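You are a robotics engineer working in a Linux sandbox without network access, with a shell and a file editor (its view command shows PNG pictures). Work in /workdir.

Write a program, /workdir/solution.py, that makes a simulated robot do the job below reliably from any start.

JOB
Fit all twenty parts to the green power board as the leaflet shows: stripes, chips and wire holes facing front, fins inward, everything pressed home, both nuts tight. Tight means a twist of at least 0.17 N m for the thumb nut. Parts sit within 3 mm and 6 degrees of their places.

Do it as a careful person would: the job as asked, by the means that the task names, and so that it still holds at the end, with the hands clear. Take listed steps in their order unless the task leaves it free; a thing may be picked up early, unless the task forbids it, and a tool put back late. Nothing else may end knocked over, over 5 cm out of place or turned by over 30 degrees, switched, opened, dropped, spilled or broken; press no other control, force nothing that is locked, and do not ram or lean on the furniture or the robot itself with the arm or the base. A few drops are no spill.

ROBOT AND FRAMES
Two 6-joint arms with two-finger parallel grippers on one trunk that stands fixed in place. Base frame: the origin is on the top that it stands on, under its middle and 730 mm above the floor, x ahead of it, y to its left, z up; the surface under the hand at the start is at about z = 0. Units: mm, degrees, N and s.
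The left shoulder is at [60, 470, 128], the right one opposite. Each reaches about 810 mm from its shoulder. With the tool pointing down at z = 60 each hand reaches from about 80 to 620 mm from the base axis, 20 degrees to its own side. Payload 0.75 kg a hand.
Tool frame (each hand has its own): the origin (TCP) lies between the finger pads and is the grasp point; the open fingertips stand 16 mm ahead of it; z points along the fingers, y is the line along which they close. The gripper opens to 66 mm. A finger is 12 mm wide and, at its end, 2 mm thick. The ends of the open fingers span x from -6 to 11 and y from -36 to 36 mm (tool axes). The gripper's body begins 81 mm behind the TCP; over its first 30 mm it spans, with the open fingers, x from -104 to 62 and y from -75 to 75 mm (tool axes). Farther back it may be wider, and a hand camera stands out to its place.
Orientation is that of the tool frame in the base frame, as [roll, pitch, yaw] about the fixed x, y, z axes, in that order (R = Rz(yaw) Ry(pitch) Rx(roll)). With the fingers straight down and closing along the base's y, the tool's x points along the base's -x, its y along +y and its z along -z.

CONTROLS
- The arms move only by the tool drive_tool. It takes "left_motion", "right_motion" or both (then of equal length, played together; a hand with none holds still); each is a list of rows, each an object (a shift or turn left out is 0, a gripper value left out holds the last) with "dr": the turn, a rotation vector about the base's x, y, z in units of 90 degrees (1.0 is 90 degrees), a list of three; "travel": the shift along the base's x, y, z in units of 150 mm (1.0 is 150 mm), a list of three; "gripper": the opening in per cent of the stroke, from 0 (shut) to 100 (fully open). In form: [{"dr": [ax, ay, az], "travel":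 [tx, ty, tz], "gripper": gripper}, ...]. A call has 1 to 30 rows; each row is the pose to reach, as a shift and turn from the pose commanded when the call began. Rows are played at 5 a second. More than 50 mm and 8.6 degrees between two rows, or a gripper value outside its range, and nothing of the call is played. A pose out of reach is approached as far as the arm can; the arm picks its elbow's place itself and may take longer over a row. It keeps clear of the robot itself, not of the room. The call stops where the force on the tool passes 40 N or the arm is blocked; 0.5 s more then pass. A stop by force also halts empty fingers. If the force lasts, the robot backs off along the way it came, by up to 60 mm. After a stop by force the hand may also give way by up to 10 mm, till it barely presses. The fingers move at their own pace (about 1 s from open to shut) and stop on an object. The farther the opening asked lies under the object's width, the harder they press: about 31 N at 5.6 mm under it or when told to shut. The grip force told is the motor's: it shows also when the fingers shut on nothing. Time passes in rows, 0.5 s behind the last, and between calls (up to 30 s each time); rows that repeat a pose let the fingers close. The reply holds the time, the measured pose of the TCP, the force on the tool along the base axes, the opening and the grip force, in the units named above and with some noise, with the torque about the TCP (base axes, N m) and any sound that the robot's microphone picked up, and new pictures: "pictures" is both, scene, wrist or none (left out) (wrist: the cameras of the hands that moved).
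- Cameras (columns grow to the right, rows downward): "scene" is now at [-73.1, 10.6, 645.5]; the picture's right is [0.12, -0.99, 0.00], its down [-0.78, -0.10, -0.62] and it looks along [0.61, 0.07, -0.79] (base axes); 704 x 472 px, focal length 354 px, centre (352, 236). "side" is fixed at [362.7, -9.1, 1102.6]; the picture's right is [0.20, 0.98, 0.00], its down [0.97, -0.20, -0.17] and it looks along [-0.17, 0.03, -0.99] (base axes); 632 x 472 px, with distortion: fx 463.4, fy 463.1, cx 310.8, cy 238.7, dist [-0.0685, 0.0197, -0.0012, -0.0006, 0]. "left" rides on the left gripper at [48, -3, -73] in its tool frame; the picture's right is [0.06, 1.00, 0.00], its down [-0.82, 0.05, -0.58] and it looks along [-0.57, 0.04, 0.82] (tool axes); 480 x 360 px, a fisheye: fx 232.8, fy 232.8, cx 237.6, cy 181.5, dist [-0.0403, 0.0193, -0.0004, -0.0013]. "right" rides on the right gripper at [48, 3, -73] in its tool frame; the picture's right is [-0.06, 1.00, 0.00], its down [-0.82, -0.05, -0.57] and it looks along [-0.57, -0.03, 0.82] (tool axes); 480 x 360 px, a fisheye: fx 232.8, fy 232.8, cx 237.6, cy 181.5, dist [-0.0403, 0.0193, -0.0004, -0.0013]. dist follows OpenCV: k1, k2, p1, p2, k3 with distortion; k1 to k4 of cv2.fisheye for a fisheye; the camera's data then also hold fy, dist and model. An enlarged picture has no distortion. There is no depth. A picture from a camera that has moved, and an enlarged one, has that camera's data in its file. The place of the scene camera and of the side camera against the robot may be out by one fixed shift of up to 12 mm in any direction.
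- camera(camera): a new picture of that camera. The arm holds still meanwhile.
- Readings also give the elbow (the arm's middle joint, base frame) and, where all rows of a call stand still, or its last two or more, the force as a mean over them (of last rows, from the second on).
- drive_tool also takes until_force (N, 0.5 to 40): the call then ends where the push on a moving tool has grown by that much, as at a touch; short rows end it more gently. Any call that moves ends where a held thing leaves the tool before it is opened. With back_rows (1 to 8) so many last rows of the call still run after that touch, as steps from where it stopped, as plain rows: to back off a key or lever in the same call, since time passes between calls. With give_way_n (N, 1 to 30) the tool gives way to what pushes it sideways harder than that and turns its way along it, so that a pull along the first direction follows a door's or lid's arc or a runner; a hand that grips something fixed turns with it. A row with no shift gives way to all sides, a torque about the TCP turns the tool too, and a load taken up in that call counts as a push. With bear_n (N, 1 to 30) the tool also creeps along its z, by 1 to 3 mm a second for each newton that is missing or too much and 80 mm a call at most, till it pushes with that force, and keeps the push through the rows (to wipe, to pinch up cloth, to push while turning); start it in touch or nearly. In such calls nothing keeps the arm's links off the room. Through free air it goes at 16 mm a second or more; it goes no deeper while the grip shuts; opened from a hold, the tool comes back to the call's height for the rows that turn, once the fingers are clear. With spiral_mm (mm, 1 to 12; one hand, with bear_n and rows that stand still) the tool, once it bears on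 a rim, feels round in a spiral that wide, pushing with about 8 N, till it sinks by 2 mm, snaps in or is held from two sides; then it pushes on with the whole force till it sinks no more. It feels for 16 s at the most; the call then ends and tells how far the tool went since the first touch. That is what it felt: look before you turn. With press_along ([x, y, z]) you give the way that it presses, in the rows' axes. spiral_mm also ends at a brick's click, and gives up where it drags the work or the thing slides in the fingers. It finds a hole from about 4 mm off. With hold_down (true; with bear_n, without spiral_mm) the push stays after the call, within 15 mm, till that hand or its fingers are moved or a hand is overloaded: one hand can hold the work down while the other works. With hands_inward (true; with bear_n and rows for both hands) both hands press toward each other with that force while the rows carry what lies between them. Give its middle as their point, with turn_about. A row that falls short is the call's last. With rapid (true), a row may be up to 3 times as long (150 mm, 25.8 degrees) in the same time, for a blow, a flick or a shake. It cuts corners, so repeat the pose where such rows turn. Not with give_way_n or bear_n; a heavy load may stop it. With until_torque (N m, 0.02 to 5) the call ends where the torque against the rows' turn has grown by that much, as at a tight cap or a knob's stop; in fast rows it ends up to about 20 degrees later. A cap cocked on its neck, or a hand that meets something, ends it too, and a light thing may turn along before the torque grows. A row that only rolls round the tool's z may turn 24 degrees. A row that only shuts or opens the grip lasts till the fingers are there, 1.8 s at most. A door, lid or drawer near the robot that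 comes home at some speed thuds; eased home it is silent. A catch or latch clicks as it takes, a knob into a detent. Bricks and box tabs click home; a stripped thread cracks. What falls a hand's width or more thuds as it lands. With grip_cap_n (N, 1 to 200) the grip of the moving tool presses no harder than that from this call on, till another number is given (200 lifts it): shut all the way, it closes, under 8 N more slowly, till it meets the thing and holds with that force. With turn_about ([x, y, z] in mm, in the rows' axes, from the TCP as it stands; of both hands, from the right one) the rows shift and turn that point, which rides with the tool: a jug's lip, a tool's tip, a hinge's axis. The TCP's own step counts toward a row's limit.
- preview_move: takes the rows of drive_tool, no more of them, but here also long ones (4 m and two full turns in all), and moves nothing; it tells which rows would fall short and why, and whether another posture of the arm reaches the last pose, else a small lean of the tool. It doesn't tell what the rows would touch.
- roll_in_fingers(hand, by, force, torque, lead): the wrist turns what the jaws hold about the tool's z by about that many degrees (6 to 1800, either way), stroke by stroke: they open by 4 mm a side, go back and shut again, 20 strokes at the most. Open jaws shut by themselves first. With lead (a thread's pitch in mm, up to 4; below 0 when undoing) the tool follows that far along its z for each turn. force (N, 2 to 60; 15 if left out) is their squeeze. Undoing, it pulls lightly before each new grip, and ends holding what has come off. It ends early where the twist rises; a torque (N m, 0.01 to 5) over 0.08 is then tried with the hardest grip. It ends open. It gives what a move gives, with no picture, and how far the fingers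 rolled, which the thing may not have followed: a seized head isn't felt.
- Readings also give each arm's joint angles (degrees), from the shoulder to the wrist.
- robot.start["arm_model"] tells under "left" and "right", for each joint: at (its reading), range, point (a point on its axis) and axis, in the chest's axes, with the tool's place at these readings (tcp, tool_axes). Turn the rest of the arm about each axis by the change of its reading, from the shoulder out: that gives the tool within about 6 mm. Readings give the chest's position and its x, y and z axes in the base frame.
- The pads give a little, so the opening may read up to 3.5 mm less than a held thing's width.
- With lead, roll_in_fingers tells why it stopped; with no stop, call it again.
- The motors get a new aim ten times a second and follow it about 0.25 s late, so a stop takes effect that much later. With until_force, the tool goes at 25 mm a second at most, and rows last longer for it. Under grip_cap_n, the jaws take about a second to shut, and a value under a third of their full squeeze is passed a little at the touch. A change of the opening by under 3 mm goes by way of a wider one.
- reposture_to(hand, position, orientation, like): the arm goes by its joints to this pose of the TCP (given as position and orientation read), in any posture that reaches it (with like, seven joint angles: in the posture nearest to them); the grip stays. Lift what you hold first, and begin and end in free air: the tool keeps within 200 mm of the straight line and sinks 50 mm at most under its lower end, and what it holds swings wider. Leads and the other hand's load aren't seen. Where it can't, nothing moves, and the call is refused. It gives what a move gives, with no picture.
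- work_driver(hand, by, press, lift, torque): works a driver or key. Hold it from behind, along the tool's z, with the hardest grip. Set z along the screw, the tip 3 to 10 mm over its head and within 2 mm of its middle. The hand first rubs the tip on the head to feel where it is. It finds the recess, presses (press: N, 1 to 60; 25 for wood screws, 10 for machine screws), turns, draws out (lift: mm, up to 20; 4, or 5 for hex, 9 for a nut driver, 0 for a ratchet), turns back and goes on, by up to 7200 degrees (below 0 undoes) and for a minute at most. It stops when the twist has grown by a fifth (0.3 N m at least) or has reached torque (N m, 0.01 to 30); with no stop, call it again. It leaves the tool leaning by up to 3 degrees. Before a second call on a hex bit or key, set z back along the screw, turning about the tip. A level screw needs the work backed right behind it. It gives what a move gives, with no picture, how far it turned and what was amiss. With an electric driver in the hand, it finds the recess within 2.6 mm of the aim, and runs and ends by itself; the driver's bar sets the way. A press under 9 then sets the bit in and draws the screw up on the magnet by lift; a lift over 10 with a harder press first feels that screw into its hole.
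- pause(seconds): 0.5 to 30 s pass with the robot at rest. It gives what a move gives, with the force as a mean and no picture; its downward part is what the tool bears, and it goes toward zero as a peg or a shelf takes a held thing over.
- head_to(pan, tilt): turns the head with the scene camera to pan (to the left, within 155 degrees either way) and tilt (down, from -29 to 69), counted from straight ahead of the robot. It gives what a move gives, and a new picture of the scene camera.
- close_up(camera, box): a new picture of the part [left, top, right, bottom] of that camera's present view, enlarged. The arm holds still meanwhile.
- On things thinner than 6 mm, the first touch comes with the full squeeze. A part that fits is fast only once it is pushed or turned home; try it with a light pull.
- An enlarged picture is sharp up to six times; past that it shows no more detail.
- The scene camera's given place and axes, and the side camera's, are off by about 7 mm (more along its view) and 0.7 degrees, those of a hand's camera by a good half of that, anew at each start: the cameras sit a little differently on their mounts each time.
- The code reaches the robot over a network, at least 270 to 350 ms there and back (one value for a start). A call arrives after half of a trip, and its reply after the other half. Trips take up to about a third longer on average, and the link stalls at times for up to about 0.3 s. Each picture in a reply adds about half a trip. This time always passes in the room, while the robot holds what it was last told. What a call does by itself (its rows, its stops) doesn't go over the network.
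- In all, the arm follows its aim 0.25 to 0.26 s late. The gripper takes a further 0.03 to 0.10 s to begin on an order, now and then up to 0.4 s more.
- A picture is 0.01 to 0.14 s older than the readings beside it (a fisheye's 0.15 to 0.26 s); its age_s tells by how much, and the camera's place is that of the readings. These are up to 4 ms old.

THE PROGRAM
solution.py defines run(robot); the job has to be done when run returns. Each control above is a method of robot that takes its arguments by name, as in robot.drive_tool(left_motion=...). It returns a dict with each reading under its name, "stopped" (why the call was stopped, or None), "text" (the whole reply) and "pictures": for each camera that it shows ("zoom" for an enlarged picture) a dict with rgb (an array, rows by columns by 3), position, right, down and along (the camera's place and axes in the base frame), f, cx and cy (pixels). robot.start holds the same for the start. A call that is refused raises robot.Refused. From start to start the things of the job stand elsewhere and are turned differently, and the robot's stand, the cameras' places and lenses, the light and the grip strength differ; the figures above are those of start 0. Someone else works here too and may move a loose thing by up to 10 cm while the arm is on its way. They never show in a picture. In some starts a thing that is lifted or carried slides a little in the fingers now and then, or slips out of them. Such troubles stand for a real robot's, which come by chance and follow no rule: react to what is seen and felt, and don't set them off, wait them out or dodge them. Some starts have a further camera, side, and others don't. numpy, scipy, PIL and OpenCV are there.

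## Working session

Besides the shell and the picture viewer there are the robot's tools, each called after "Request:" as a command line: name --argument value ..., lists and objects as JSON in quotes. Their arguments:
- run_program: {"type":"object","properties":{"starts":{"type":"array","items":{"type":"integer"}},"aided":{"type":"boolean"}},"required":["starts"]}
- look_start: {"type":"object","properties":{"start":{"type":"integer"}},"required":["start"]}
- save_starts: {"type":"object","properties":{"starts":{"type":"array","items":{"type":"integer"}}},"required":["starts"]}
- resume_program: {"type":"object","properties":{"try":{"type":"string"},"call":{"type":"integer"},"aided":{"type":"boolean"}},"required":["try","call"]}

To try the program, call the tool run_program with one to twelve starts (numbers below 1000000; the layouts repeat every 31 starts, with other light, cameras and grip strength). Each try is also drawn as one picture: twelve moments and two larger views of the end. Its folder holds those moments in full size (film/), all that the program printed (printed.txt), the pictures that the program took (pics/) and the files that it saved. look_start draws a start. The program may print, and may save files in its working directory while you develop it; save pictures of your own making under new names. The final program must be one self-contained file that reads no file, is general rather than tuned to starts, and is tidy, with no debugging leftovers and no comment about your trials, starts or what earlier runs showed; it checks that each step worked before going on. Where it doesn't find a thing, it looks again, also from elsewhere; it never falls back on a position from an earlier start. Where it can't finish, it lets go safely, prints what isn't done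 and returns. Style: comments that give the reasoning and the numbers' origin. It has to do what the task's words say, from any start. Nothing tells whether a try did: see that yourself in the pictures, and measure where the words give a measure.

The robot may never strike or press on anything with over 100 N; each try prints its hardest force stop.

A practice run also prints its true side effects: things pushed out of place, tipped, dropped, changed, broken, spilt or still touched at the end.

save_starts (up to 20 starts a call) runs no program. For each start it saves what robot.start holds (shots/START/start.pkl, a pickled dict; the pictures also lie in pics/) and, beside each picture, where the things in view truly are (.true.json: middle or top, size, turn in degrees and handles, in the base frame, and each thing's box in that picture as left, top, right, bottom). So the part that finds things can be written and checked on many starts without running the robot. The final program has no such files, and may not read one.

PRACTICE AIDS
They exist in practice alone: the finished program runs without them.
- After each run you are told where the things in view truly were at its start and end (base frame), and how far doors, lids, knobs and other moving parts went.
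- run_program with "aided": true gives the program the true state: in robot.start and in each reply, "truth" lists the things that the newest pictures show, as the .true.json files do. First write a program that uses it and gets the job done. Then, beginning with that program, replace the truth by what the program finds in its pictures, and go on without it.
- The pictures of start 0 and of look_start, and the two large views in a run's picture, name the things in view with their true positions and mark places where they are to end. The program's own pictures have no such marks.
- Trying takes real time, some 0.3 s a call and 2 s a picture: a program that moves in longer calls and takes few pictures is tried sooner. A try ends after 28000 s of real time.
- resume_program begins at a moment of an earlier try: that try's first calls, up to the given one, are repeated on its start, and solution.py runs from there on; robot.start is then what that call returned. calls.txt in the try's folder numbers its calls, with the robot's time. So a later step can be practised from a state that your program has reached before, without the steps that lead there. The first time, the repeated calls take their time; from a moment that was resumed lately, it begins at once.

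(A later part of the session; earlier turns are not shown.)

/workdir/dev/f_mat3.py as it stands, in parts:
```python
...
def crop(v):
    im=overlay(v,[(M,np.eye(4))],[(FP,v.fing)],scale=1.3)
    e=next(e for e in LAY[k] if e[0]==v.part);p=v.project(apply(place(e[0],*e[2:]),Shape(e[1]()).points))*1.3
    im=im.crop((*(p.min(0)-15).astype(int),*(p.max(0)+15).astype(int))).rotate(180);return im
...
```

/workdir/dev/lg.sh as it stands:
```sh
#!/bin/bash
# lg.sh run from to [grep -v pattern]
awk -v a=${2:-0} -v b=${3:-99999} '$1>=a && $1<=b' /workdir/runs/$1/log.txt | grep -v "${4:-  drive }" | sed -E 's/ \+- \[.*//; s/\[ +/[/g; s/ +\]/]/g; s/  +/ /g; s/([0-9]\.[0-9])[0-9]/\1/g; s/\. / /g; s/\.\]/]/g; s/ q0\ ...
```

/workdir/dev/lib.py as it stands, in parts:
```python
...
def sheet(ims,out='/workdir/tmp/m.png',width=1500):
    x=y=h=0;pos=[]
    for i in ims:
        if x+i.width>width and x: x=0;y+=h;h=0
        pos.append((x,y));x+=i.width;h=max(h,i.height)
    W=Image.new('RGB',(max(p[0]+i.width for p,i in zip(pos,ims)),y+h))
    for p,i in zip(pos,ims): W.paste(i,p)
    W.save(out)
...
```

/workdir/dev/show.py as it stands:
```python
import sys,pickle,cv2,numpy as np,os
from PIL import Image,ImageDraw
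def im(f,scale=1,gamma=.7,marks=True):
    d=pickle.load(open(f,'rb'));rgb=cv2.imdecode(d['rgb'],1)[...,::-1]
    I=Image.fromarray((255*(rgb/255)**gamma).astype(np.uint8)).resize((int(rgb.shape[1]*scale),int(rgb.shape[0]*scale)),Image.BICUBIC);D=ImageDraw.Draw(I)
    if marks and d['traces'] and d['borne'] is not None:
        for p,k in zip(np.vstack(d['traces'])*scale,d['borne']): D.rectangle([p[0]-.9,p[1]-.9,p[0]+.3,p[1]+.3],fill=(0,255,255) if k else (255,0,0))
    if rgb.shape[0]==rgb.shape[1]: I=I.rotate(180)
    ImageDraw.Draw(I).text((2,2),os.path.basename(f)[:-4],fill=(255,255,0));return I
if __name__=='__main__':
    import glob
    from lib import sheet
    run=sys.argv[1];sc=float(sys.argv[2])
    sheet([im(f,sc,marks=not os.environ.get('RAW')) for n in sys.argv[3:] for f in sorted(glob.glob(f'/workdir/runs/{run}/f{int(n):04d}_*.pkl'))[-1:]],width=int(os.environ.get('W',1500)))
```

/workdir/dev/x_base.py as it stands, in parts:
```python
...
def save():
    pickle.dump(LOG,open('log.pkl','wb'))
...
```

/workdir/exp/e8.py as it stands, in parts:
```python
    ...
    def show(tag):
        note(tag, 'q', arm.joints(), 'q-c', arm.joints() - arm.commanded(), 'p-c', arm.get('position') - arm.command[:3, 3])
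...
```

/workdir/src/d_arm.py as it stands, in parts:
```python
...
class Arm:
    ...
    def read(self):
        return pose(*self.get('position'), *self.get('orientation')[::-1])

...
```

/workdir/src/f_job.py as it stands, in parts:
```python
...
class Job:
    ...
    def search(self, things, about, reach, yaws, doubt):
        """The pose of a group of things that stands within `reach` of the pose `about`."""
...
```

```bash
cd /workdir; W=170 dev/lg.sh 024_start0 325 384 "  drive \|moved"
```

```text
326 471s shut [0.2 -0 -0.9 0 -0.2 -0] width 24 23.3
331 481s fit bearings q.8 494 [3.2 -0.2 -2.9 -0.2 -0.2 -0.2] [3.2 -0.2 -2.9 -0.2 -0.2 -0.2]
332 481s fit part q.9 328 [0.2 0.7 -0.1 1.4 0.2 -0.0] 
332 481s hold [-0.0 0.7 0.7 1.4 0.4 -0.0]
336 486s fit bearings q.8 472 [-0.9 0.2 -0.9 0.1 0.1 -0.0] [-0.9 0.2 -0.9 0.1 0.1 -0.0]
337 486s fit part q.9 328 [-0.0 -0 -0.0 -0.0 0.0 0] 
337 486s hold [-0.0 0.7 0.7 1.4 0.5 -0.0]
341 492s sink [1.1 1.0 6.7 0.1 -0.3 0.0] [4.6 -5.9 12.2]
342 494s sink [1.2 0.5 6.6 -0.1 -0.3 0.0] [4.2 -3.5 13.8]
343 499s SPIRAL [-1.0 -0.5 1.3 -2.4 -1.4 0.2]
344 500s sink [3.7 0.2 12.4 -0.6 -1.0 0.1] [-8.2 9.3 -3.6]
345 502s pressed 10.0 [0.4 3.6 12.5 0.3 -0.3 0.4] [-4.1 4.2 -2.9] 
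347 504s fit part q.9 261 [0.7 0.0 -0.2 -0.3 2.2 0.4] 
347 504s hold [0.7 0.7 0.4 1.0 2.7 0.3]
347 504s SEATED [0.1 6.1 16.9 2.8 -0.5 -0.1] 
347 504s RETRY
349 505s fit bearings q.9 434 [0.5 -0.5 0.3 -0.0 -0.1 -0.0] [0.5 -0.5 0.3 -0.0 -0.1 -0.0]
350 505s fit part q.8 260 [-0.3 -0.0 0.1 -0.0 0.3 -0.0] 
350 505s hold [0.4 0.7 0.6 1.0 3.1 0.3]
351 508s repos l 0 {'hand': 'left', 'position': [435.2801836229563, 75.8074161467962, 106.2305963376723], 'orientation': [173.222813161774, -0.606617922911879, 85.0185197
354 510s fit bearings q.8 480 [0.1 0.5 -0.1 0.0 -0.0 0.0] [0.1 0.5 -0.1 0.0 -0.0 0.0]
355 510s fit part q.8 262 [0.2 -0.0 -0.1 0.1 -0.2 0.0] 
355 510s hold [0.6 0.7 0.4 1.1 2.9 0.3]
358 515s sink [0.9 0.0 6.3 0.0 -0.1 -0.0] [2.5 -3.2 11.7]
359 517s sink [1.2 -0.4 6.1 -0.2 -0.4 -0.0] [2.7 -3.7 16.6]
360 522s SPIRAL [0.8 -0.8 0.6 -2.2 -1.4 0.2]
361 524s sink [4.1 -0.2 13.2 -0.7 -1.1 -0.0] [-7.6 8.9 -2.6]
362 526s pressed 10.0 [3.2 0.6 13.2 -0.4 -0.9 -0.1] [2.3 -2.7 -1.1] 
364 528s fit part q.8 253 [0.5 -0.3 -0.3 1.3 2.2 0.1] 
364 528s hold [1.2 0.3 0.0 2.5 5.1 0.4]
364 528s SEATED [1.6 3.4 15.3 1.9 0.5 -0.2] 
364 528s RETRY
366 529s fit bearings q.8 476 [-0.2 -0.0 0.0 0 0.0 -0.0] [-0.2 -0.0 0.0 0 0.0 -0.0]
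367 529s fit part q.8 251 [-0.1 -0.0 0.2 0.4 -0.2 0.1] 
367 529s hold [1.0 0.3 0.3 2.9 4.9 0.6]
368 532s repos l 0 {'hand': 'left', 'position': [439.940092214068, 74.6789501617422, 110.5746553635407], 'orientation': [172.7438655821882, 2.953968247271633, 84.94367678
370 534s fit bearings q.9 442 [0.4 0.7 -0.4 0.2 -0.0 0.0] [0.4 0.7 -0.4 0.2 -0.0 0.0]
371 534s fit part q.9 256 [-0.1 -0.0 -0.0 0.0 0.3 -0.0] 
371 534s hold [0.9 0.2 0.3 2.9 5.2 0.5]
373 537s sink [0.5 0.4 6.7 -0.0 -0.3 -0.1] [2.9 -3.8 11.1]
374 539s sink [1.1 -0.6 6.7 -0.5 -0.4 0.1] [3.2 -2.4 14.9]
375 548s SPIRAL [-1.8 -1.5 0.7 -3.2 -1.8 0.5]
376 550s sink [2.9 -0.2 12.5 -0.9 -1.1 0.0] [-6.8 8.6 -2.7]
377 552s pressed 10.0 [0.3 0.7 11.8 -0.7 -0.5 0] [4.2 -5.1 -0.6] 
379 554s fit part q.8 264 [0.8 0.3 -0.7 -1.2 2.7 0.3] 
379 554s hold [1.8 0.5 -0.4 1.7 8.0 0.7]
379 554s SEATED [-0.2 3.3 13.7 2.2 -1.3 -0.0] 
379 554s RETRY
381 556s fit bearings q.9 448 [-0.5 -0.5 0.4 -0.2 0.0 0.0] [-0.5 -0.5 0.4 -0.2 0.0 0.0]
382 556s fit part q.7 262 [-0.2 -0.1 0.1 0.2 0.3 0.0] 
382 556s hold [1.6 0.4 -0.3 1.9 8.4 0.8]
382 556s TROUBLE rear heat sink would not go in
```

```bash
cd /workdir; W=330 dev/lg.sh 024_start0 340 346 "xxx"; for s in 2 4 6 7 9 10; do grep -h -A3 "spiral_mm" runs/024_start$s/log.txt | grep -v "^--" | grep -v moved | sed -E "s/\{'bear_n'.*\]\}//" | cut -c1-260 | head -0; done
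```

```text
340 491s drive l 2 [433.6, 74.2, 80.4] F [6.5, -8.1, 0.5] o 23.3 31.1 
340 491s moved [0.4 0.5 1.3 0.0 -0.1 -0.1] sag [-0.3 1.5 0.4 0.5 0.2 -0.3] 
341 492s drive l 3 [434.0, 75.5, 75.8] F [4.6, -5.9, 12.2] o 23.3 30.9 
341 492s moved [-0.8 1.0 2.3 0.3 0.1 0.0] sag [-0.3 1.5 0.4 0.5 0.2 -0.3] 
341 492s sink [1.1 1.0 6.7 0.1 -0.3 0.0] [4.6 -5.9 12.2]
342 494s drive l 3 [434.1, 75.3, 75.7] F [4.2, -3.5, 13.8] o 23.3 31.4 
342 494s moved [-0.6 1.2 6.8 0.3 -0.1 0.0] sag [-0.3 1.5 0.4 0.5 0.2 -0.3] 
342 494s sink [1.2 0.5 6.6 -0.1 -0.3 0.0] [4.2 -3.5 13.8]
343 499s drive l 3 {'bear_n': 10.0, 'spiral_mm': 3, 'press_along': [0, 0, -1]} [430.6, 75.9, 70.5] F [-1.9, 2.5, 0.8] o 23.3 31.4 stopped in row 3 (left hand): it sank and bears again, or is held from two sides; the commanded pose is now the measured one the left tool went since the first touch=[-3.3, 0.6, -5.6] [2.7, -2.4, 9.5]
343 499s SPIRAL [-1.0 -0.5 1.3 -2.4 -1.4 0.2]
344 500s drive l 2 [435.9, 75.3, 81.6] F [-8.2, 9.3, -3.6] o 23.3 30.8 
344 500s moved [-0.5 3.2 13.3 1.0 -0.6 0.1] sag [-0.3 1.5 0.4 0.5 0.2 -0.3] 
344 500s sink [3.7 0.2 12.4 -0.6 -1.0 0.1] [-8.2 9.3 -3.6]
345 502s drive l 4 [433.3, 78.1, 81.6] F [-1.8, 0.8, -1.0] o 23.3 30.9 
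345 502s pressed 10.0 [0.4 3.6 12.5 0.3 -0.3 0.4] [-4.1 4.2 -2.9] 
346 504s drive l 5 [433.0, 78.8, 85.7] F [-4.0, 4.2, -4.6] o 23.3 31.2 
```

```bash
cd /workdir; cat > dev/spi.py <<'EOF'
import sys,re,glob,os
import numpy as np
run=sys.argv[1]
for d in sorted(glob.glob(f'/workdir/runs/{run}_start*'),key=lambda s:int(s.split('start')[-1])):
    s=int(d.split('start')[-1]); L=open(d+'/log.txt').read().split('\n'); name=''
    for i,l in enumerate(L):
        m=re.search(r'GRIP (.*) \(',l)
        if m: name=m.group(1)
        if 'spiral_mm' in l:
            pre=[x for x in L[i-4:i] if ' sink ' in x][-1]
            f=lambda x:np.array(re.search(r'\[([^\]]*)\]',x).group(1).split(),float)[:3].round(1)
            post=[x for x in L[i+1:i+5] if ' sink ' in x]
            txt=re.sub(r".*\] o [\d.]+ [\d.]+ ",'',l)
            txt=re.sub(r'the tool ','',txt)
            F=re.search(r' F (\[[^\]]*\])',l).group(1)
            print(f's{s} {l.split()[0]} {name[:14]:14s}',f(pre),'->',f(L[i+1]),'->',f(post[0]) if post else '', F, txt[:60])
EOF
python dev/spi.py 024 | sed -E 's/\[ +/[/g; s/ +\]/]/g; s/  +/ /g' | cut -c1-150
```

```text
s0 46 relay [0.8 -1.1 5.] -> [1.1 1. -1.] -> [1.2 0. 3.4] [-3.2, -3.7, 0.2] stopped in row 3 (right hand): it sank and bears again, or i
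s0 343 rear heat sink [1.3 0.6 6.6] -> [-1. -0.5 1.4] -> [3.7 0.3 12.4] [-1.9, 2.5, 0.8] stopped in row 3 (left hand): it sank and bears again, or is
s0 360 rear heat sink [1.3 -0.5 6.2] -> [0.9 -0.8 0.6] -> [4.1 -0.2 13.2] [-2.2, 1.4, 2.0] stopped in row 3 (left hand): it sank and bears again, or i
s0 375 rear heat sink [1.2 -0.6 6.8] -> [-1.9 -1.6 0.8] -> [3. -0.3 12.5] [-1.1, 0.2, 0.8] stopped in row 3 (left hand): it sank and bears again, or i
s0 800 striped capaci [1.9 -1.8 4.5] -> [0.4 -0.5 -1.6] -> [2.8 -1.4 8.1] [-2.0, 4.1, -1.0] stopped in row 3 (left hand): it sank and bears again, or 
s0 847 striped capaci [0.3 0. 4.4] -> [0.7 -3.7 0.9] -> [-0.2 0.4 1.5] [-3.1, 3.8, -0.3] stopped in row 3 (left hand): it sank and bears again, or is
s0 932 striped capaci [0.5 -0.2 4.4] -> [1. -0.7 1.5] -> [1. -0.7 3.2] [-1.0, -0.1, 2.8] stopped in row 3 (left hand): it sank and bears again, or is
s1 69 small transfor [0.4 0. 4.7] -> [0.2 -0. -0.1] -> [0.5 0.2 -0.1] [3.9, 7.8, 15.4] the right tool went since the first touch=[-1.0, -0.8, -0.3
s1 137 left film capa [1.8 -0.6 5.1] -> [0.6 -0.1 -0.8] -> [1.5 0.6 5.8] [1.7, -2.1, 6.8] stopped in row 3 (left hand): it sank and bears again, or is
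s1 181 terminal block [-0.6 0.2 6.2] -> [-0.3 0.1 0.1] -> [-0.5 -0.3 3.4] [-3.7, -4.8, -3.0] stopped in row 3 (right hand): it sank and bears again, o
s1 278 large transfor [2. 2.4 5.5] -> [0.1 -0.8 0.1] -> [3.4 1.4 9.5] [2.6, 3.2, 2.6] stopped in row 3 (right hand): it sank and bears again, or i
s1 326 fan [1.9 -0.4 18.2] -> [4.4 -3.2 12.1] -> [3.8 -1.8 20.3] [0.2, 1.3, 4.6] stopped in row 3 (left hand): it sank and bears again, or is
s2 70 small transfor [0.3 2.6 5.8] -> [0.7 1.2 -0.3] -> [0.4 5.6 14.5] [-1.2, -1.2, 1.9] stopped in row 3 (right hand): it sank and bears again, or i
s2 305 fan [0.8 -1.4 17.2] -> [-4.8 -1.7 11.1] -> [1.4 -1.6 14.] [-0.7, 0.5, 6.7] stopped in row 3 (left hand): it sank and bears again, or is
s2 323 fan [0.2 -1.2 19.6] -> [-4.8 -1. 18.] -> [4.6, -7.2, 9.1] the left tool went since the first touch=[-4.9, 0.4, -1.9] 
s2 334 fan [-0. -0.8 21.1] -> [2.8 1.3 20.4] -> [-16.4, -3.3, 8.6] the left tool went since the first touch=[3.1, 3.3, -0.9] [
s2 662 striped capaci [1.4 -2.4 6.] -> [1. -1.9 0.5] -> [3.1 -3.2 7.7] [-1.8, 4.6, -1.6] stopped in row 3 (left hand): it sank and bears again, or is
s2 680 striped capaci [0.2 0.2 4.4] -> [0.5 -2.5 1.2] -> [0.4 -1.8 3.] [-1.3, 3.8, -2.1] stopped in row 3 (left hand): it sank and bears again, or is
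s2 698 striped capaci [0.1 -1.2 4.8] -> [0.5 -1.4 1.1] -> [0.2 -1.2 2.9] [-0.2, 3.6, -2.4] stopped in row 3 (left hand): it sank and bears again, or i
s3 672 striped capaci [0.6 -0. 4.3] -> [0.1 -0.4 -0.7] -> [0.3 -0.5 3.8] [-0.7, 1.0, 2.6] stopped in row 3 (left hand): it sank and bears again, or is
s4 142 left film capa [1.2 -0.1 4.5] -> [-0.8 -0. -1.5] -> [2.3 -0.8 7.7] [-1.7, 2.8, 3.5] stopped in row 3 (left hand): it sank and bears again, or i
s4 195 terminal block [-0.2 0.2 6.] -> [-0.1 -0.2 0.7] -> [-0.4 -1. 3.5] [-0.4, -2.6, 0.6] stopped in row 3 (right hand): it sank and bears again, or 
s4 278 ring choke [1.9 1.5 5.9] -> [0.2 0.7 0.2] -> [0.6 0.1 2.] [-0.7, -1.9, 1.0] stopped in row 3 (right hand): it sank and bears again, or i
s4 338 fan [1.5 -0.3 18.] -> [-2.7 -2.8 10.4] -> [0.8 -1. 12.5] [-4.4, 5.1, -2.1] stopped in row 3 (left hand): it sank and bears again, or is
s4 353 fan [0.6 0.6 18.3] -> [-0.1 -1.8 0.8] -> [0.1 -1.7 6.7] [-2.5, 1.5, 1.7] stopped in row 3 (left hand): it sank and bears again, or is
s4 368 fan [0.3 0.4 17.8] -> [-4.8 -0.6 10.8] -> [-2.9 -0.6 11.4] [-1.4, 1.6, 4.7] stopped in row 3 (left hand): it sank and bears again, or is
s4 705 striped capaci [0.1 0.3 4.1] -> [0.1 -0. 1.2] -> [0.2 0. 2.] [-0.9, 2.9, -4.7] stopped in row 3 (left hand): it sank and bears again, or is
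s4 765 striped capaci [-0.3 -2.9 6.3] -> [-0.3 -1.1 3.2] -> [-0.3 -0.1 3.5] [3.3, -5.9, 9.0] the left tool went since the first touch=[-0.1, 1.8, -2.7
s4 784 striped capaci [0.1 0. 4.1] -> [0.4 -0.7 0.2] -> [-0.3 -0.5 4.4] [0.2, -1.8, 2.6] stopped in row 3 (left hand): it sank and bears again, or is
s5 300 rear heat sink [-0.2 -0.1 5.2] -> [-0.7 0.4 0.8] -> [1. -1.6 11.9] [-2.1, 2.7, -3.2] stopped in row 3 (left hand): it sank and bears again, or 
s5 571 striped capaci [0.6 -0.4 5.1] -> [0.7 -0.2 0.5] -> [0.9 -0.4 6.5] [-2.1, 4.3, -2.8] stopped in row 3 (left hand): it sank and bears again, or i
s6 172 terminal block [-0.6 0.2 6.2] -> [-0.3 0.3 0.2] -> [-0.6 0.1 1.1] [0.3, -1.3, -1.4] stopped in row 3 (right hand): it sank and bears again, or 
s6 287 large transfor [0.6 1.3 6.1] -> [-0.1 0.7 -0.3] -> [0.9 1. 10.9] [0.8, 1.1, 1.5] stopped in row 3 (right hand): it sank and bears again, or i
s6 338 fan [2.1 -1.9 17.8] -> [2.8 0.8 -0.2] -> [2.6 -0.5 11.] [1.2, -3.4, 3.6] stopped in row 3 (left hand): it sank and bears again, or is
s6 357 fan [0.6 -0.7 17.7] -> [0.6 0.6 -0.] -> [1.1 -0.1 9.5] [0.6, -1.5, 4.2] stopped in row 3 (left hand): it sank and bears again, or is
s6 403 rear heat sink [-0.1 -1.2 6.8] -> [-1.4 -0.2 -0.7] -> [1.3 -1. 10.] [-0.1, -0.5, 2.4] stopped in row 3 (left hand): it sank and bears again, or
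s6 422 rear heat sink [1.8 -2.1 6.4] -> [-6.7 -4.7 5.6] -> [10.0, -13.1, 10.9] the left tool went since the first touch=[-9.0, -1.7, -0.7]
s6 434 rear heat sink [1. -2. 6.2] -> [-1. -0.2 0.6] -> [1. -3.2 11.9] [-2.8, 2.2, 2.3] stopped in row 3 (left hand): it sank and bears again, or is
s6 747 striped capaci [0.4 -0.3 4.3] -> [0.7 -0.9 0.4] -> [0.6 -1.4 7.4] [1.1, -2.7, 4.0] stopped in row 3 (left hand): it sank and bears again, or is
s6 767 striped capaci [0.2 -0. 4.1] -> [0.2 -0.4 0.8] -> [-0.2 -0.2 5.4] [0.7, -2.3, 2.2] stopped in row 3 (left hand): it sank and bears again, or is
s6 813 striped capaci [0.1 -1. 4.4] -> [0.4 -0.9 1.2] -> [-0.1 -1.3 5.4] [-1.5, 3.9, -3.6] stopped in row 3 (left hand): it sank and bears again, or i
s6 832 striped capaci [0. -0.1 5.1] -> [0.5 -0.4 0.5] -> [0. -0.4 4.1] [-0.8, 3.0, -3.7] stopped in row 3 (left hand): it sank and bears again, or is
s6 848 striped capaci [1.5 -2.5 6.3] -> [-0.4 -0.1 -0.3] -> [2.1 -4.5 12.5] [-0.7, 3.7, -3.8] stopped in row 3 (left hand): it sank and bears again, o
s6 887 striped capaci [0.6 -0.4 4.3] -> [0.6 -1.1 0.2] -> [0.4 -1. 2.2] [-1.2, 2.4, -0.2] stopped in row 3 (left hand): it sank and bears again, or is
s6 963 striped capaci [-0.3 -1.8 4.4] -> [-0.7 -2.3 1.3] -> [-0.7 -2.1 1.2] [-1.7, 2.3, 3.2] stopped in row 3 (left hand): it sank and bears again, or
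s6 999 red card [0.2 0.8 5.6] -> [0.3 0.7 -0.4] -> [-0.1 0.2 1.4] [-0.5, -0.5, 3.2] stopped in row 3 (right hand): it sank and bears again, or i
s7 163 terminal block [1.3 1.4 7.2] -> [-0.9 0.7 -0.2] -> [-1. 0.5 4.9] [0.1, -0.8, -1.5] stopped in row 3 (right hand): it sank and bears again, or i
s7 183 terminal block [-0.7 0.6 6.2] -> [-0.7 0.8 0.5] -> [-0.5 0.4 2.] [0.4, -0.6, -0.6] stopped in row 3 (right hand): it sank and bears again, or i
s7 199 terminal block [-0.4 0.9 6.4] -> [-0.3 0.5 1.3] -> [-0.2 0.3 1.5] [-0.5, -0.7, -0.9] stopped in row 3 (right hand): it sank and bears again, or
s7 323 fan [0.4 -0.8 16.8] -> [-5.2 -1. 10.1] -> [1.4 -2.3 15.2] [-0.7, 1.1, 5.3] stopped in row 3 (left hand): it sank and bears again, or is
s7 338 fan [2.5 -0.9 17.6] -> [-2.3 -0.1 11.5] -> [4.2 -1.3 15.3] [-0.1, 0.5, 4.8] stopped in row 3 (left hand): it sank and bears again, or is
s7 353 fan [0.2 -0.9 17.3] -> [-3.9 -0.9 12.2] -> [-2.1 -0.4 12.6] [-1.6, 1.5, 2.7] stopped in row 3 (left hand): it sank and bears again, or is
s8 173 terminal block [-0.5 0.8 5.9] -> [-0.7 0.7 0.4] -> [-0.7 0.1 3.5] [-1.4, -2.8, -2.6] stopped in row 3 (right hand): it sank and bears again, or
s8 381 front heat sin [0.3 0.8 5.9] -> [-1.6 1.4 -0.1] -> [-0.7 1.9 8.7] [-0.4, 0.9, 1.0] stopped in row 3 (left hand): it sank and bears again, or is
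s9 42 relay [-0.4 -0.6 4.] -> [0.5 0.5 -1.8] -> [0.5 0.6 -2.2] [-4.3, -18.0, 10.9] the right tool went since the first touch=[-1.3, -0.1, 0.2]
s9 287 fan [0.7 -0.4 16.1] -> [7. -0.7 10.] -> [5.3 0.2 10.1] [0.1, 0.1, 3.5] stopped in row 3 (left hand): it sank and bears again, or is
s9 528 striped capaci [-0.2 -0. 4.2] -> [0.4 -0.9 0.7] -> [0. 0.2 1.] [1.3, -0.8, 3.0] stopped in row 3 (left hand): it sank and bears again, or is
s9 661 striped capaci [0.3 -0.2 5.2] -> [0.9 -1.2 2.] -> [0.7 -1.2 6.4] [-0.2, 0.6, 1.8] stopped in row 3 (left hand): it sank and bears again, or is
s9 677 striped capaci [0.2 0.3 4.4] -> [0. 0.2 2.4] -> [0. 0.2 2.6] [-1.6, 0.2, -0.5] stopped in row 3 (left hand): it sank and bears again, or is
s9 692 striped capaci [0.4 -0.1 5.8] -> [0.5 -0.8 2.7] -> [0. -0.8 5.1] [-1.1, 2.0, 2.0] stopped in row 3 (left hand): it sank and bears again, or is
s10 72 small transfor [0.6 1.7 4.8] -> [-0. -0.2 -1.4] -> [1. 0. 2.5] [0.1, 2.7, 1.1] stopped in row 3 (right hand): it sank and bears again, or i
s10 277 large transfor [1.4 0.7 5.8] -> [0.6 0.6 -0.1] -> [2.6 1.1 9.1] [-1.8, -2.0, -0.7] stopped in row 3 (right hand): it sank and bears again, or 
s10 536 left thumb nut [1.9 -2.2 10.5] -> [0.5 -0.1 4.3] -> [1. -0.4 6.8] [-3.7, 2.4, -0.5] stopped in row 3 (left hand): it sank and bears again, or 
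s10 643 striped capaci [0.8 -0.6 5.4] -> [0.3 -0.7 1.] -> [0.3 -0.6 4.3] [-1.7, 5.1, -4.3] stopped in row 3 (left hand): it sank and bears again, or i
s10 659 striped capaci [1.1 -2.5 6.] -> [-1.4 -0.6 0.] -> [2.1 -3.1 12.1] [-1.4, 3.4, -3.2] stopped in row 3 (left hand): it sank and bears again, or 
s10 674 striped capaci [1.6 -2. 6.4] -> [-0.7 -1.3 0.6] -> [2.4 -3.8 12.2] [-1.7, 4.4, -3.5] stopped in row 3 (left hand): it sank and bears again, or
s10 715 striped capaci [1.5 -2.5 6.2] -> [-0.8 -1.1 0.9] -> [3.2 -3.9 11.6] [-2.6, 4.1, -3.8] stopped in row 3 (left hand): it sank and bears again, o
s10 857 blue card [0. 1.2 6.6] -> [-1.6 1.9 4.1] -> [-0.5 4.9 4.9] [0.3, -3.3, 4.3] the right tool went since the first touch=[-2.8, -1.6, -2.3
s10 878 blue card [-0.1 -0.1 6.2] -> [0.2 0.4 0.4] -> [0.5 2.6 11.1] [4.7, 9.6, 8.3] stopped in row 3 (right hand): it sank and bears again, or i
s11 75 small transfor [2.2 -0.6 5.7] -> [0.7 0.8 -0.4] -> [1.2 0.2 3.9] [-1.0, -1.8, 2.3] stopped in row 3 (right hand): it sank and bears again, or i
s11 128 right film cap [1.6 0.6 5.] -> [0.4 -0.4 -1.4] -> [2.4 -1.2 10.5] [-1.4, 2.9, 0.7] stopped in row 3 (left hand): it sank and bears again, or i
s11 263 ring choke [2.2 0.4 5.4] -> [1.1 1.5 -1.] -> [4.2 1.1 10.2] [-0.3, 0.1, 2.9] stopped in row 3 (right hand): it sank and bears again, or i
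s11 281 ring choke [1.7 3.2 5.6] -> [0.5 1.6 -0.6] -> [1.5 4.8 10.4] [-0.9, 0.0, 3.4] stopped in row 3 (right hand): it sank and bears again, or i
s11 707 striped capaci [-0.3 -0.9 4.] -> [0. -1.1 1.2] -> [-0.2 -0.8 2.6] [-1.3, 4.3, -3.9] stopped in row 3 (left hand): it sank and bears again, or 
s11 722 striped capaci [0.2 -0.8 4.2] -> [0.5 -1.2 0.8] -> [0.3 0.4 1.3] [-1.9, 3.1, -4.7] stopped in row 3 (left hand): it sank and bears again, or i
```

```bash
cd /workdir; ls runs/024_start0 | grep -v "^f0\|^s0" ; sed -n 340,347p runs/024_start0/calls.txt | cut -c1-400; du -sh runs; df -h /workdir | tail -1
```

```text
arm.txt
calls.txt
f1000_bearings.pkl
f1001_part.pkl
f1003_bearings.pkl
f1004_part.pkl
f1012_part.pkl
f1015_bearings.pkl
f1015_part.pkl
film
film.png
log.txt
pics
printed.txt
solution.py
340 490.8 s drive_tool
341 492.2 s drive_tool
342 493.6 s drive_tool
343 498.9 s drive_tool
344 500.2 s drive_tool
345 501.8 s drive_tool
346 503.6 s drive_tool
347 504.0 s close_up
1.5G	runs
/dev/vda        252G  3.2G   78G   4% /
```

```bash
cd /workdir; W=250 dev/lg.sh 024_start9 38 49 "moved"; W=200 dev/lg.sh 024_start7 316 327 "moved"
```

```text
38 56s drive r 2 [392.5, -94.8, 65.3] F [0.5, -0.3, 2.8] o 28.8 33.3 
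39 57s drive r 2 [392.2, -94.4, 63.6] F [8.0, 7.7, -0.1] o 28.8 33.0 
40 58s drive r 3 [391.5, -94.9, 58.3] F [1.6, 0.9, 7.3] o 28.8 33.1 
40 58s sink [-0.4 -0.8 3.8 0.0 -0.0 -0.1] [1.6 0.9 7.3]
41 60s drive r 3 [391.5, -94.7, 58.4] F [-7.4, -8.4, 6.4] o 28.8 32.5 
41 60s sink [-0.4 -0.6 3.9 0.0 -0.1 -0.2] [-7.4 -8.4 6.4]
42 77s drive r 3 {'bear_n': 10.0, 'spiral_mm': 3, 'press_along': [0, 0, -1]} [391.3, -94.4, 52.1] F [-4.3, -18.0, 10.9] o 28.8 32.9 the right tool went since the first touch=[-1.3, -0.1, 0.2] [1.9, -2.2, 10.3]
42 77s SPIRAL [0.5 0.4 -1.8 0.5 -2.4 -0.4]
43 79s drive r 2 [392.4, -93.4, 52.2] F [-9.1, -23.5, 8.7] o 28.8 33.0 
43 79s sink [0.4 0.5 -2.2 -0.2 -0.2 -0.1] [-9.1 -23.5 8.7]
44 81s drive r 5 [392.5, -93.4, 52.2] F [-3.9, -17.1, 14.6] o 28.8 32.7 
44 81s pressed 10.0 [0.5 0.5 -2.2 -0.2 -0.1 -0.1] [-4.7 -18.3 13.9] 
45 82s drive r 5 [392.5, -93.4, 52.2] F [-3.4, -17.4, 10.7] o 28.8 33.0 
46 82s fit part q.9 107 [0.3 -0.0 -0.4 -0.2 1.4 -0.2] 
46 82s hold [0.9 -0.2 4 0.4 1.4 -0.2]
46 82s SEATED [-0.1 0.5 -1.8 -0.1 1.3 0.1] 
47 84s drive r 1 [388.9, -88.4, 50.6] F [-3.9, -14.3, 5.5] o 39.6 5.9 
48 86s drive r 5 [379.2, -73.4, 69.3] F [-0.4, -2.5, -5.3] o 37.9 0.1 
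49 86s fit bearings q.9 768 [0.4 -0.2 -1.1 -0.2 -0.0 0.1] [0.4 -0.2 -1.1 -0.2 -0.0 0.1]
49 86s fit part q.3 63 [-0.1 1.6 -0.4 -2.2 0.9 -0.5] 
49 86s RESULT relay q.3 [-0.1 1.6 -0.4 -2.2 0.9 -0.5]
316 490s drive l 3 [365.5, 149.3, 93.1] F [0.2, 0.8, 2.6] o 13.6 33.0 
317 490s fit bearings q.9 617 [0.0 -0.2 -0.0 -0.1 0.0 0.0] [0.0 -0.2 -0.0 -0.1 0.0 0.0]
318 490s fit part q.8 155 [0.4 -0.1 -0.5 0.5 2.0 0.0] 
318 490s hold [0.3 -0.1 -1.9 0.8 2.3 -0.1]
319 492s drive l 2 [365.7, 148.5, 87.3] F [7.8, -7.0, -0.4] o 13.6 32.4 
320 494s drive l 2 [365.4, 148.2, 88.7] F [7.5, -6.4, -0.8] o 13.6 33.0 
321 495s drive l 3 [365.4, 148.2, 85.3] F [1.4, -2.6, 11.5] o 13.6 33.2 
321 495s sink [-0.1 -0.2 16.9 -0.1 -0.1 0.1] [1.4 -2.6 11.5]
322 497s drive l 3 [365.8, 147.7, 85.1] F [0.6, -2.4, 14.5] o 13.6 33.1 
322 497s sink [0.3 -0.8 16.8 -0.3 -0.3 0.2] [0.6 -2.4 14.5]
323 508s drive l 3 {'bear_n': 10.0, 'spiral_mm': 3, 'press_along': [0, 0, -1]} [360.2, 147.0, 78.4] F [-0.7, 1.1, 5.3] o 13.6 32.5 stopped in row 3 (left hand): it sank and bears again, or is held fro
323 508s SPIRAL [-5.1 -1.0 10.0 0.2 -0.4 -0.4]
324 510s drive l 4 [366.4, 146.5, 83.5] F [-4.9, 5.0, -0.7] o 13.6 32.8 
324 510s sink [1.3 -2.3 15.2 -0.7 -0.7 0.3] [-4.9 5 -0.7]
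325 512s drive l 5 [365.0, 147.3, 83.6] F [1.1, -0.9, -1.8] o 13.6 32.8 
325 512s pressed 10.0 [-0.5 -1.3 15.3 -0.4 -0.1 0.6] [1.3 -1.4 -1.7] 
326 513s drive l 4 [364.1, 148.2, 85.2] F [-1.3, 2.1, -3.6] o 13.6 32.8 
327 513s fit part q.7 146 [-0.7 -0.0 -1.0 -0.1 -11.1 -0.2] 
327 513s hold [-0 -0.2 -2.8 0.6 -8.8 -0.2]
327 513s SEATED [4.7 -0.1 18.4 0.1 -11.0 1.1] 
327 513s RETRY
```

```bash
cd /workdir; W=190 dev/lg.sh 024_start0 421 430 "xxx"; echo; W=190 dev/lg.sh 024_start1 234 250 "moved"; echo;  W=190 dev/lg.sh 024_start4 301 314 "moved"
```

```text
421 619s drive l 4 [387.7, 71.0, 139.9] F [-0.6, 0.7, -4.6] o 32.2 0.2 
421 619s moved [0.5 -0.5 1.8 0.3 -0.5 -0.0] sag [0.0 1.4 0.8 0 -0.2 0.1] 
422 622s drive l 12 [394.2, 414.4, 136.3] F [7.2, -2.5, 0.9] o 54.3 0.0 
422 622s moved [0.0 -1.1 -0.3 0.0 0.4 -0.2] sag [-0.2 0.7 0.4 0.1 -0.0 -0.1] far
423 624s drive l 5 [396.8, 412.3, 72.4] F [1.9, 0.0, 4.1] o 54.3 0.0 
423 624s moved [1.8 0.7 0.3 -0.1 0.2 -0.5] sag [-0.0 0.9 0.1 0.0 0.1 -0.2] 
424 624s fit bearings q1.0 284 [-0.6 0.8 -0.8 -0.0 -0.0 -0.1] [-0.6 0.8 -0.8 -0.0 -0.0 -0.1]
424 624s fit part q1.0 126 [-0.0 -0.0 -0.0 0.0 -0 0.0] 
425 626s drive l 4 [394.9, 412.9, 49.7] F [0.9, -0.3, 3.2] o 54.3 0.0 
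425 626s moved [1.4 -0.4 -0.0 -0 -0.0 -0.3] sag [0.0 0.9 0.1 0.0 0.1 -0.2] 
426 626s fit bearings q1.0 291 [-0.1 0.0 -0.4 -0.0 0.0 0.0] [-0.1 0.0 -0.4 -0.0 0.0 0.0]
426 626s fit part q1.0 146 [0 -0 -0.0 0.0 -0 -0.0] 
427 628s drive l 3 [394.9, 413.4, 39.9] F [1.1, -0.8, 4.1] o 54.3 0.1 
427 628s moved [0.8 -0.2 -0.4 -0.0 0.1 0.2] sag [0.1 1.0 0.1 0.0 0.1 -0] 
428 630s drive l 1 [393.7, 413.8, 39.1] F [1.6, -1.1, 8.9] o 0.0 22.1 
428 630s shut [-0.1 -0 1.2 -0 0.1 -0] width 40 0.0
429 632s drive l 6 [393.8, 414.0, 63.0] F [0.2, -0.5, -5.1] o 0.0 22.0 
429 632s moved [0.1 0.1 -1.0 0.1 -0.1 -0.2] sag [0.1 1.0 0.1 0.0 0.1 -0] 
429 632s TROUBLE clamp bar lost from the fingers

234 387s drive r 5 [273.5, 2.1, 135.1] F [-0.7, -0.5, -4.2] o 17.7 0.0 
235 391s drive r 16 [467.8, -285.7, 122.5] F [-2.8, -0.4, -0.9] o 32.0 0.0 
236 393s drive r 3 [466.3, -288.0, 94.8] F [0.7, 1.2, 3.5] o 32.0 0.2 
237 393s fit bearings q.8 562 [0.1 2.8 0.7 -0.0 -0.0 -0.0] [0.1 2.8 0.7 -0.0 -0.0 -0.0]
237 393s fit part q.9 154 [0 0.0 -0.0 0.0 0.0 -0.2] 
238 395s drive r 4 [467.6, -286.4, 66.9] F [1.0, 0.6, 4.1] o 32.0 0.0 
239 396s drive r 2 [468.0, -286.0, 66.7] F [5.5, 2.3, -2.2] o 32.0 0.0 
240 398s drive r 2 [468.2, -286.2, 68.1] F [-0.6, -0.4, -4.9] o 32.0 0.1 
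241 398s fit bearings q.8 491 [-0.2 -0.4 -0.4 0.1 0.1 0.0] [-0.2 -0.4 -0.4 0.1 0.1 0.0]
241 398s fit part q.8 167 [0.0 0.1 -0.4 0.0 -0.0 -0.0] 
242 400s drive r 2 [468.8, -285.1, 59.8] F [1.4, 0.8, 3.9] o 32.0 0.0 
243 401s drive r 2 [467.3, -286.7, 58.5] F [6.7, 2.9, -0.9] o 32.0 0.0 
244 403s drive r 1 [467.1, -286.9, 58.6] F [5.3, 2.9, 0.1] o 17.7 33.2 
244 403s shut [1.0 -0 0.8 -0 0.2 -0] width 18 17.7
245 405s drive r 6 [465.7, -286.9, 82.4] F [-0.5, 0.8, -4.1] o 17.7 32.6 
246 407s drive r 5 [462.3, -286.4, 157.2] F [-0.9, 0.2, -3.9] o 0.0 25.9 
247 408s drive r 16 [462.2, -286.4, 157.9] F [-1.8, -0.1, -1.8] o 0.0 26.4 stopped in row 1 (right hand): the held thing left the tool; the commanded pose is now the measured one
248 409s repos r 0 {'hand': 'right', 'position': [462.8251739526424, -285.982575562317, 171.1981842095525], 'orientation': [175.4505265271966, 7.902476763272065, -171.0298444669187], 'like':
249 413s drive r 16 [432.4, -42.9, 97.3] F [-8.8, -10.2, -2.8] o 0.0 25.2 
249 413s TROUBLE ring choke lost from the fingers

301 446s drive r 4 [380.4, -78.4, 130.2] F [-0.6, -0.2, -3.8] o 26.5 0.0 
302 448s drive r 7 [393.6, -235.0, 125.4] F [7.5, 6.1, 0.1] o 55.4 0.0 
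303 450s drive r 3 [393.3, -235.4, 98.4] F [0.8, 0.7, 2.7] o 55.4 0.1 
304 450s fit bearings q.8 543 [-1.4 0.2 -0.2 0.0 0.0 0.0] [-1.4 0.2 -0.2 0.0 0.0 0.0]
304 450s fit part q.9 266 [-0.0 0.0 0.0 -0.0 0.0 -0.1] 
305 452s drive r 5 [393.3, -236.1, 63.0] F [0.2, 0.4, 3.2] o 55.4 0.1 
306 452s fit bearings q.9 575 [-0.1 0.4 0.1 -0.0 0.0 -0.0] [-0.1 0.4 0.1 -0.0 0.0 -0.0]
306 452s fit part q.9 317 [-0.0 0.0 -0.0 0.0 0.0 -0.0] 
307 455s drive r 3 [392.3, -235.1, 53.1] F [1.5, 0.9, 3.1] o 55.4 0.1 
308 457s drive r 1 [390.9, -234.9, 52.1] F [-2.6, -2.0, 4.4] o 40.9 32.3 
308 457s shut [-0.3 0 1.2 -0 -0 0] width 41.5 40.9
309 459s drive r 6 [389.3, -236.2, 70.6] F [0.4, 0.1, -8.5] o 40.9 32.9 
310 461s drive r 6 [388.6, -236.6, 143.9] F [0.2, 0.3, -8.1] o 40.9 32.9 
311 464s drive r 9 [368.5, -16.6, 122.3] F [9.9, 14.7, 2.8] o 0.0 25.8 stopped in row 9 (right hand): the held thing left the tool; the commanded pose is now the measured one
312 465s repos r 0 {'hand': 'right', 'position': [369.289820106217, -15.28220500967848, 131.3068282848168], 'orientation': [-177.6548035358926, 0.2154473127512585, -91.2946020613402], 'like'
313 466s drive r 3 [367.1, -4.2, 83.0] F [1.9, 2.7, 3.7] o 0.0 25.8 
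313 466s TROUBLE large transformer lost from the fingers
```

```bash
cd /workdir; ls runs/024_start0/pics | sed -n '/^042[0-9]\|^42[0-9]\|^043[0-3]\|^43[0-3]/p'; ls runs/024_start0/pics | head -3; ls runs/024_start0/film; cd dev; python show.py 024_start0 1 424 426
```

```text
425_zoom.json
425_zoom.png
427_zoom.json
427_zoom.png
428_zoom.json
428_zoom.png
429_scene.json
429_scene.png
430_left.json
430_left.png
000_left.json
000_left.png
000_right.json
00_0s.png
01_48s.png
02_93s.png
03_155s.png
04_244s.png
05_374s.png
06_592s.png
07_702s.png
08_864s.png
09_1042s.png
10_1284s.png
11_1488s.png
```

```bash
cd /workdir/runs/024_start0/pics; python -c "
from PIL import Image
ims=[Image.open(f).convert('RGB') for f in ('427_zoom.png','428_zoom.png','430_left.png','429_scene.png')]
print([i.size for i in ims])
ims=[i.resize((int(i.width*450/i.height),450)) for i in ims]
W=Image.new('RGB',(1300,900))
W.paste(ims[0],(0,0));W.paste(ims[1],(600,0));W.paste(ims[2],(0,450));W.paste(ims[3],(610,450))
W.save('/workdir/tmp/m.png')"
```

```text
[(480, 480), (480, 480), (480, 360), (704, 472)]
```

View /workdir/tmp/m.png

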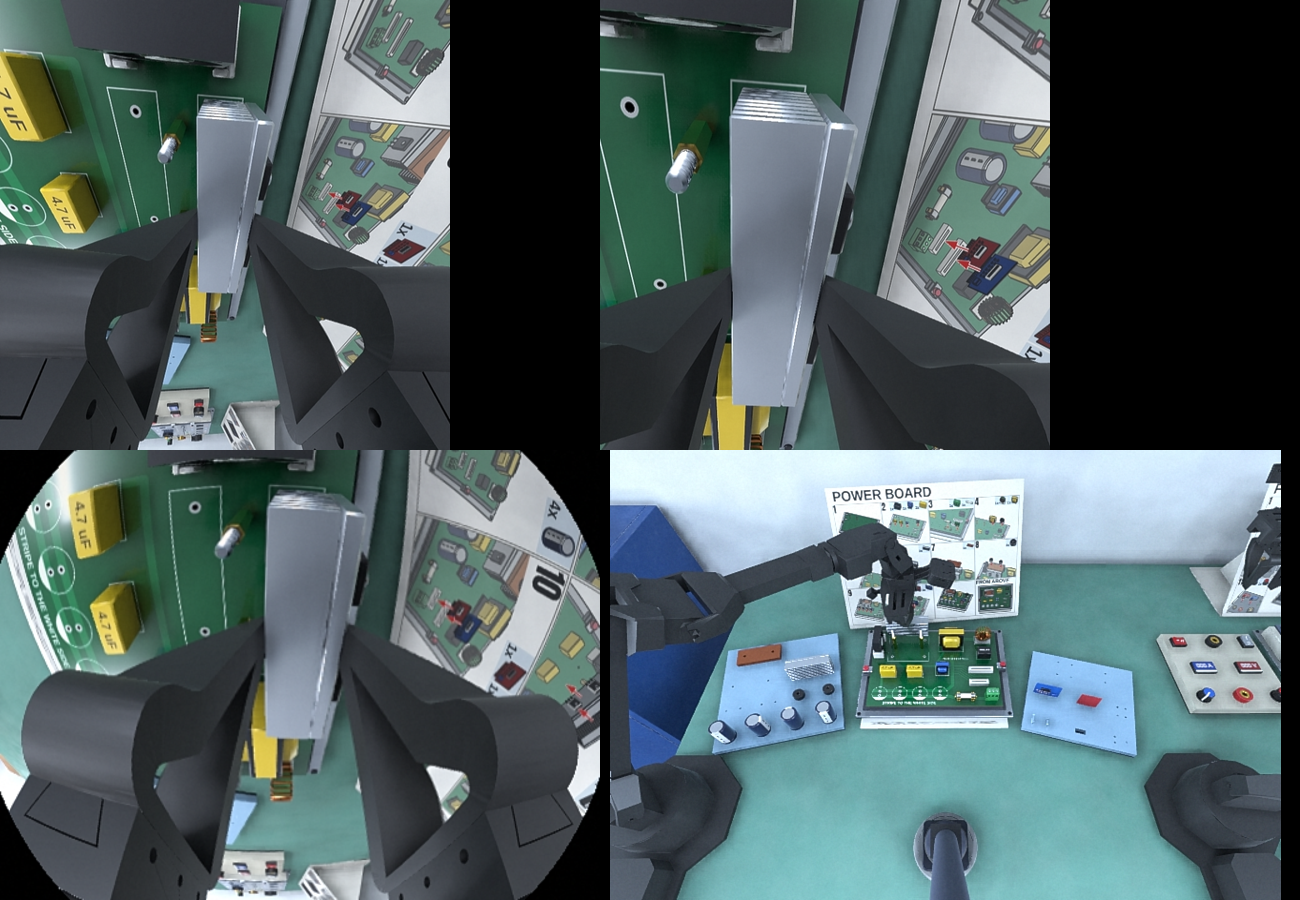

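```bash
cd /workdir/runs/024_start0/pics; ls | grep "scene.png\|left.png"; cd /workdir/dev; python - <<'EOF'
import show,glob
from lib import sheet
from PIL import Image
r='/workdir/runs/024_start0/'
L=sorted(glob.glob(r+'pics/*_left.png'))[2]; S=sorted(glob.glob(r+'pics/*_scene.png'))
print(L,S)
s=[x for x in S if abs(int(x.split('/')[-1][:3])-int(L.split('/')[-1][:3]))<2][0]
sheet([show.im(r+'f0424_part.pkl'),show.im(r+'f0426_part.pkl'),Image.open(L).convert('RGB'),Image.open(s).convert('RGB').crop((80,130,330,330)).resize((600,480))],width=1100)
EOF
```

```text
000_left.png
000_scene.png
006_scene.png
1081_scene.png
429_scene.png
430_left.png
478_scene.png
479_left.png
653_scene.png
654_left.png
/workdir/runs/024_start0/pics/479_left.png ['/workdir/runs/024_start0/pics/000_scene.png', '/workdir/runs/024_start0/pics/006_scene.png', '/workdir/runs/024_start0/pics/1081_scene.png', '/workdir/runs/024_start0/pics/429_scene.png', '/workdir/runs/024_start0/pics/478_scene.png', '/workdir/runs/024_start0/pics/653_scene.png']
```

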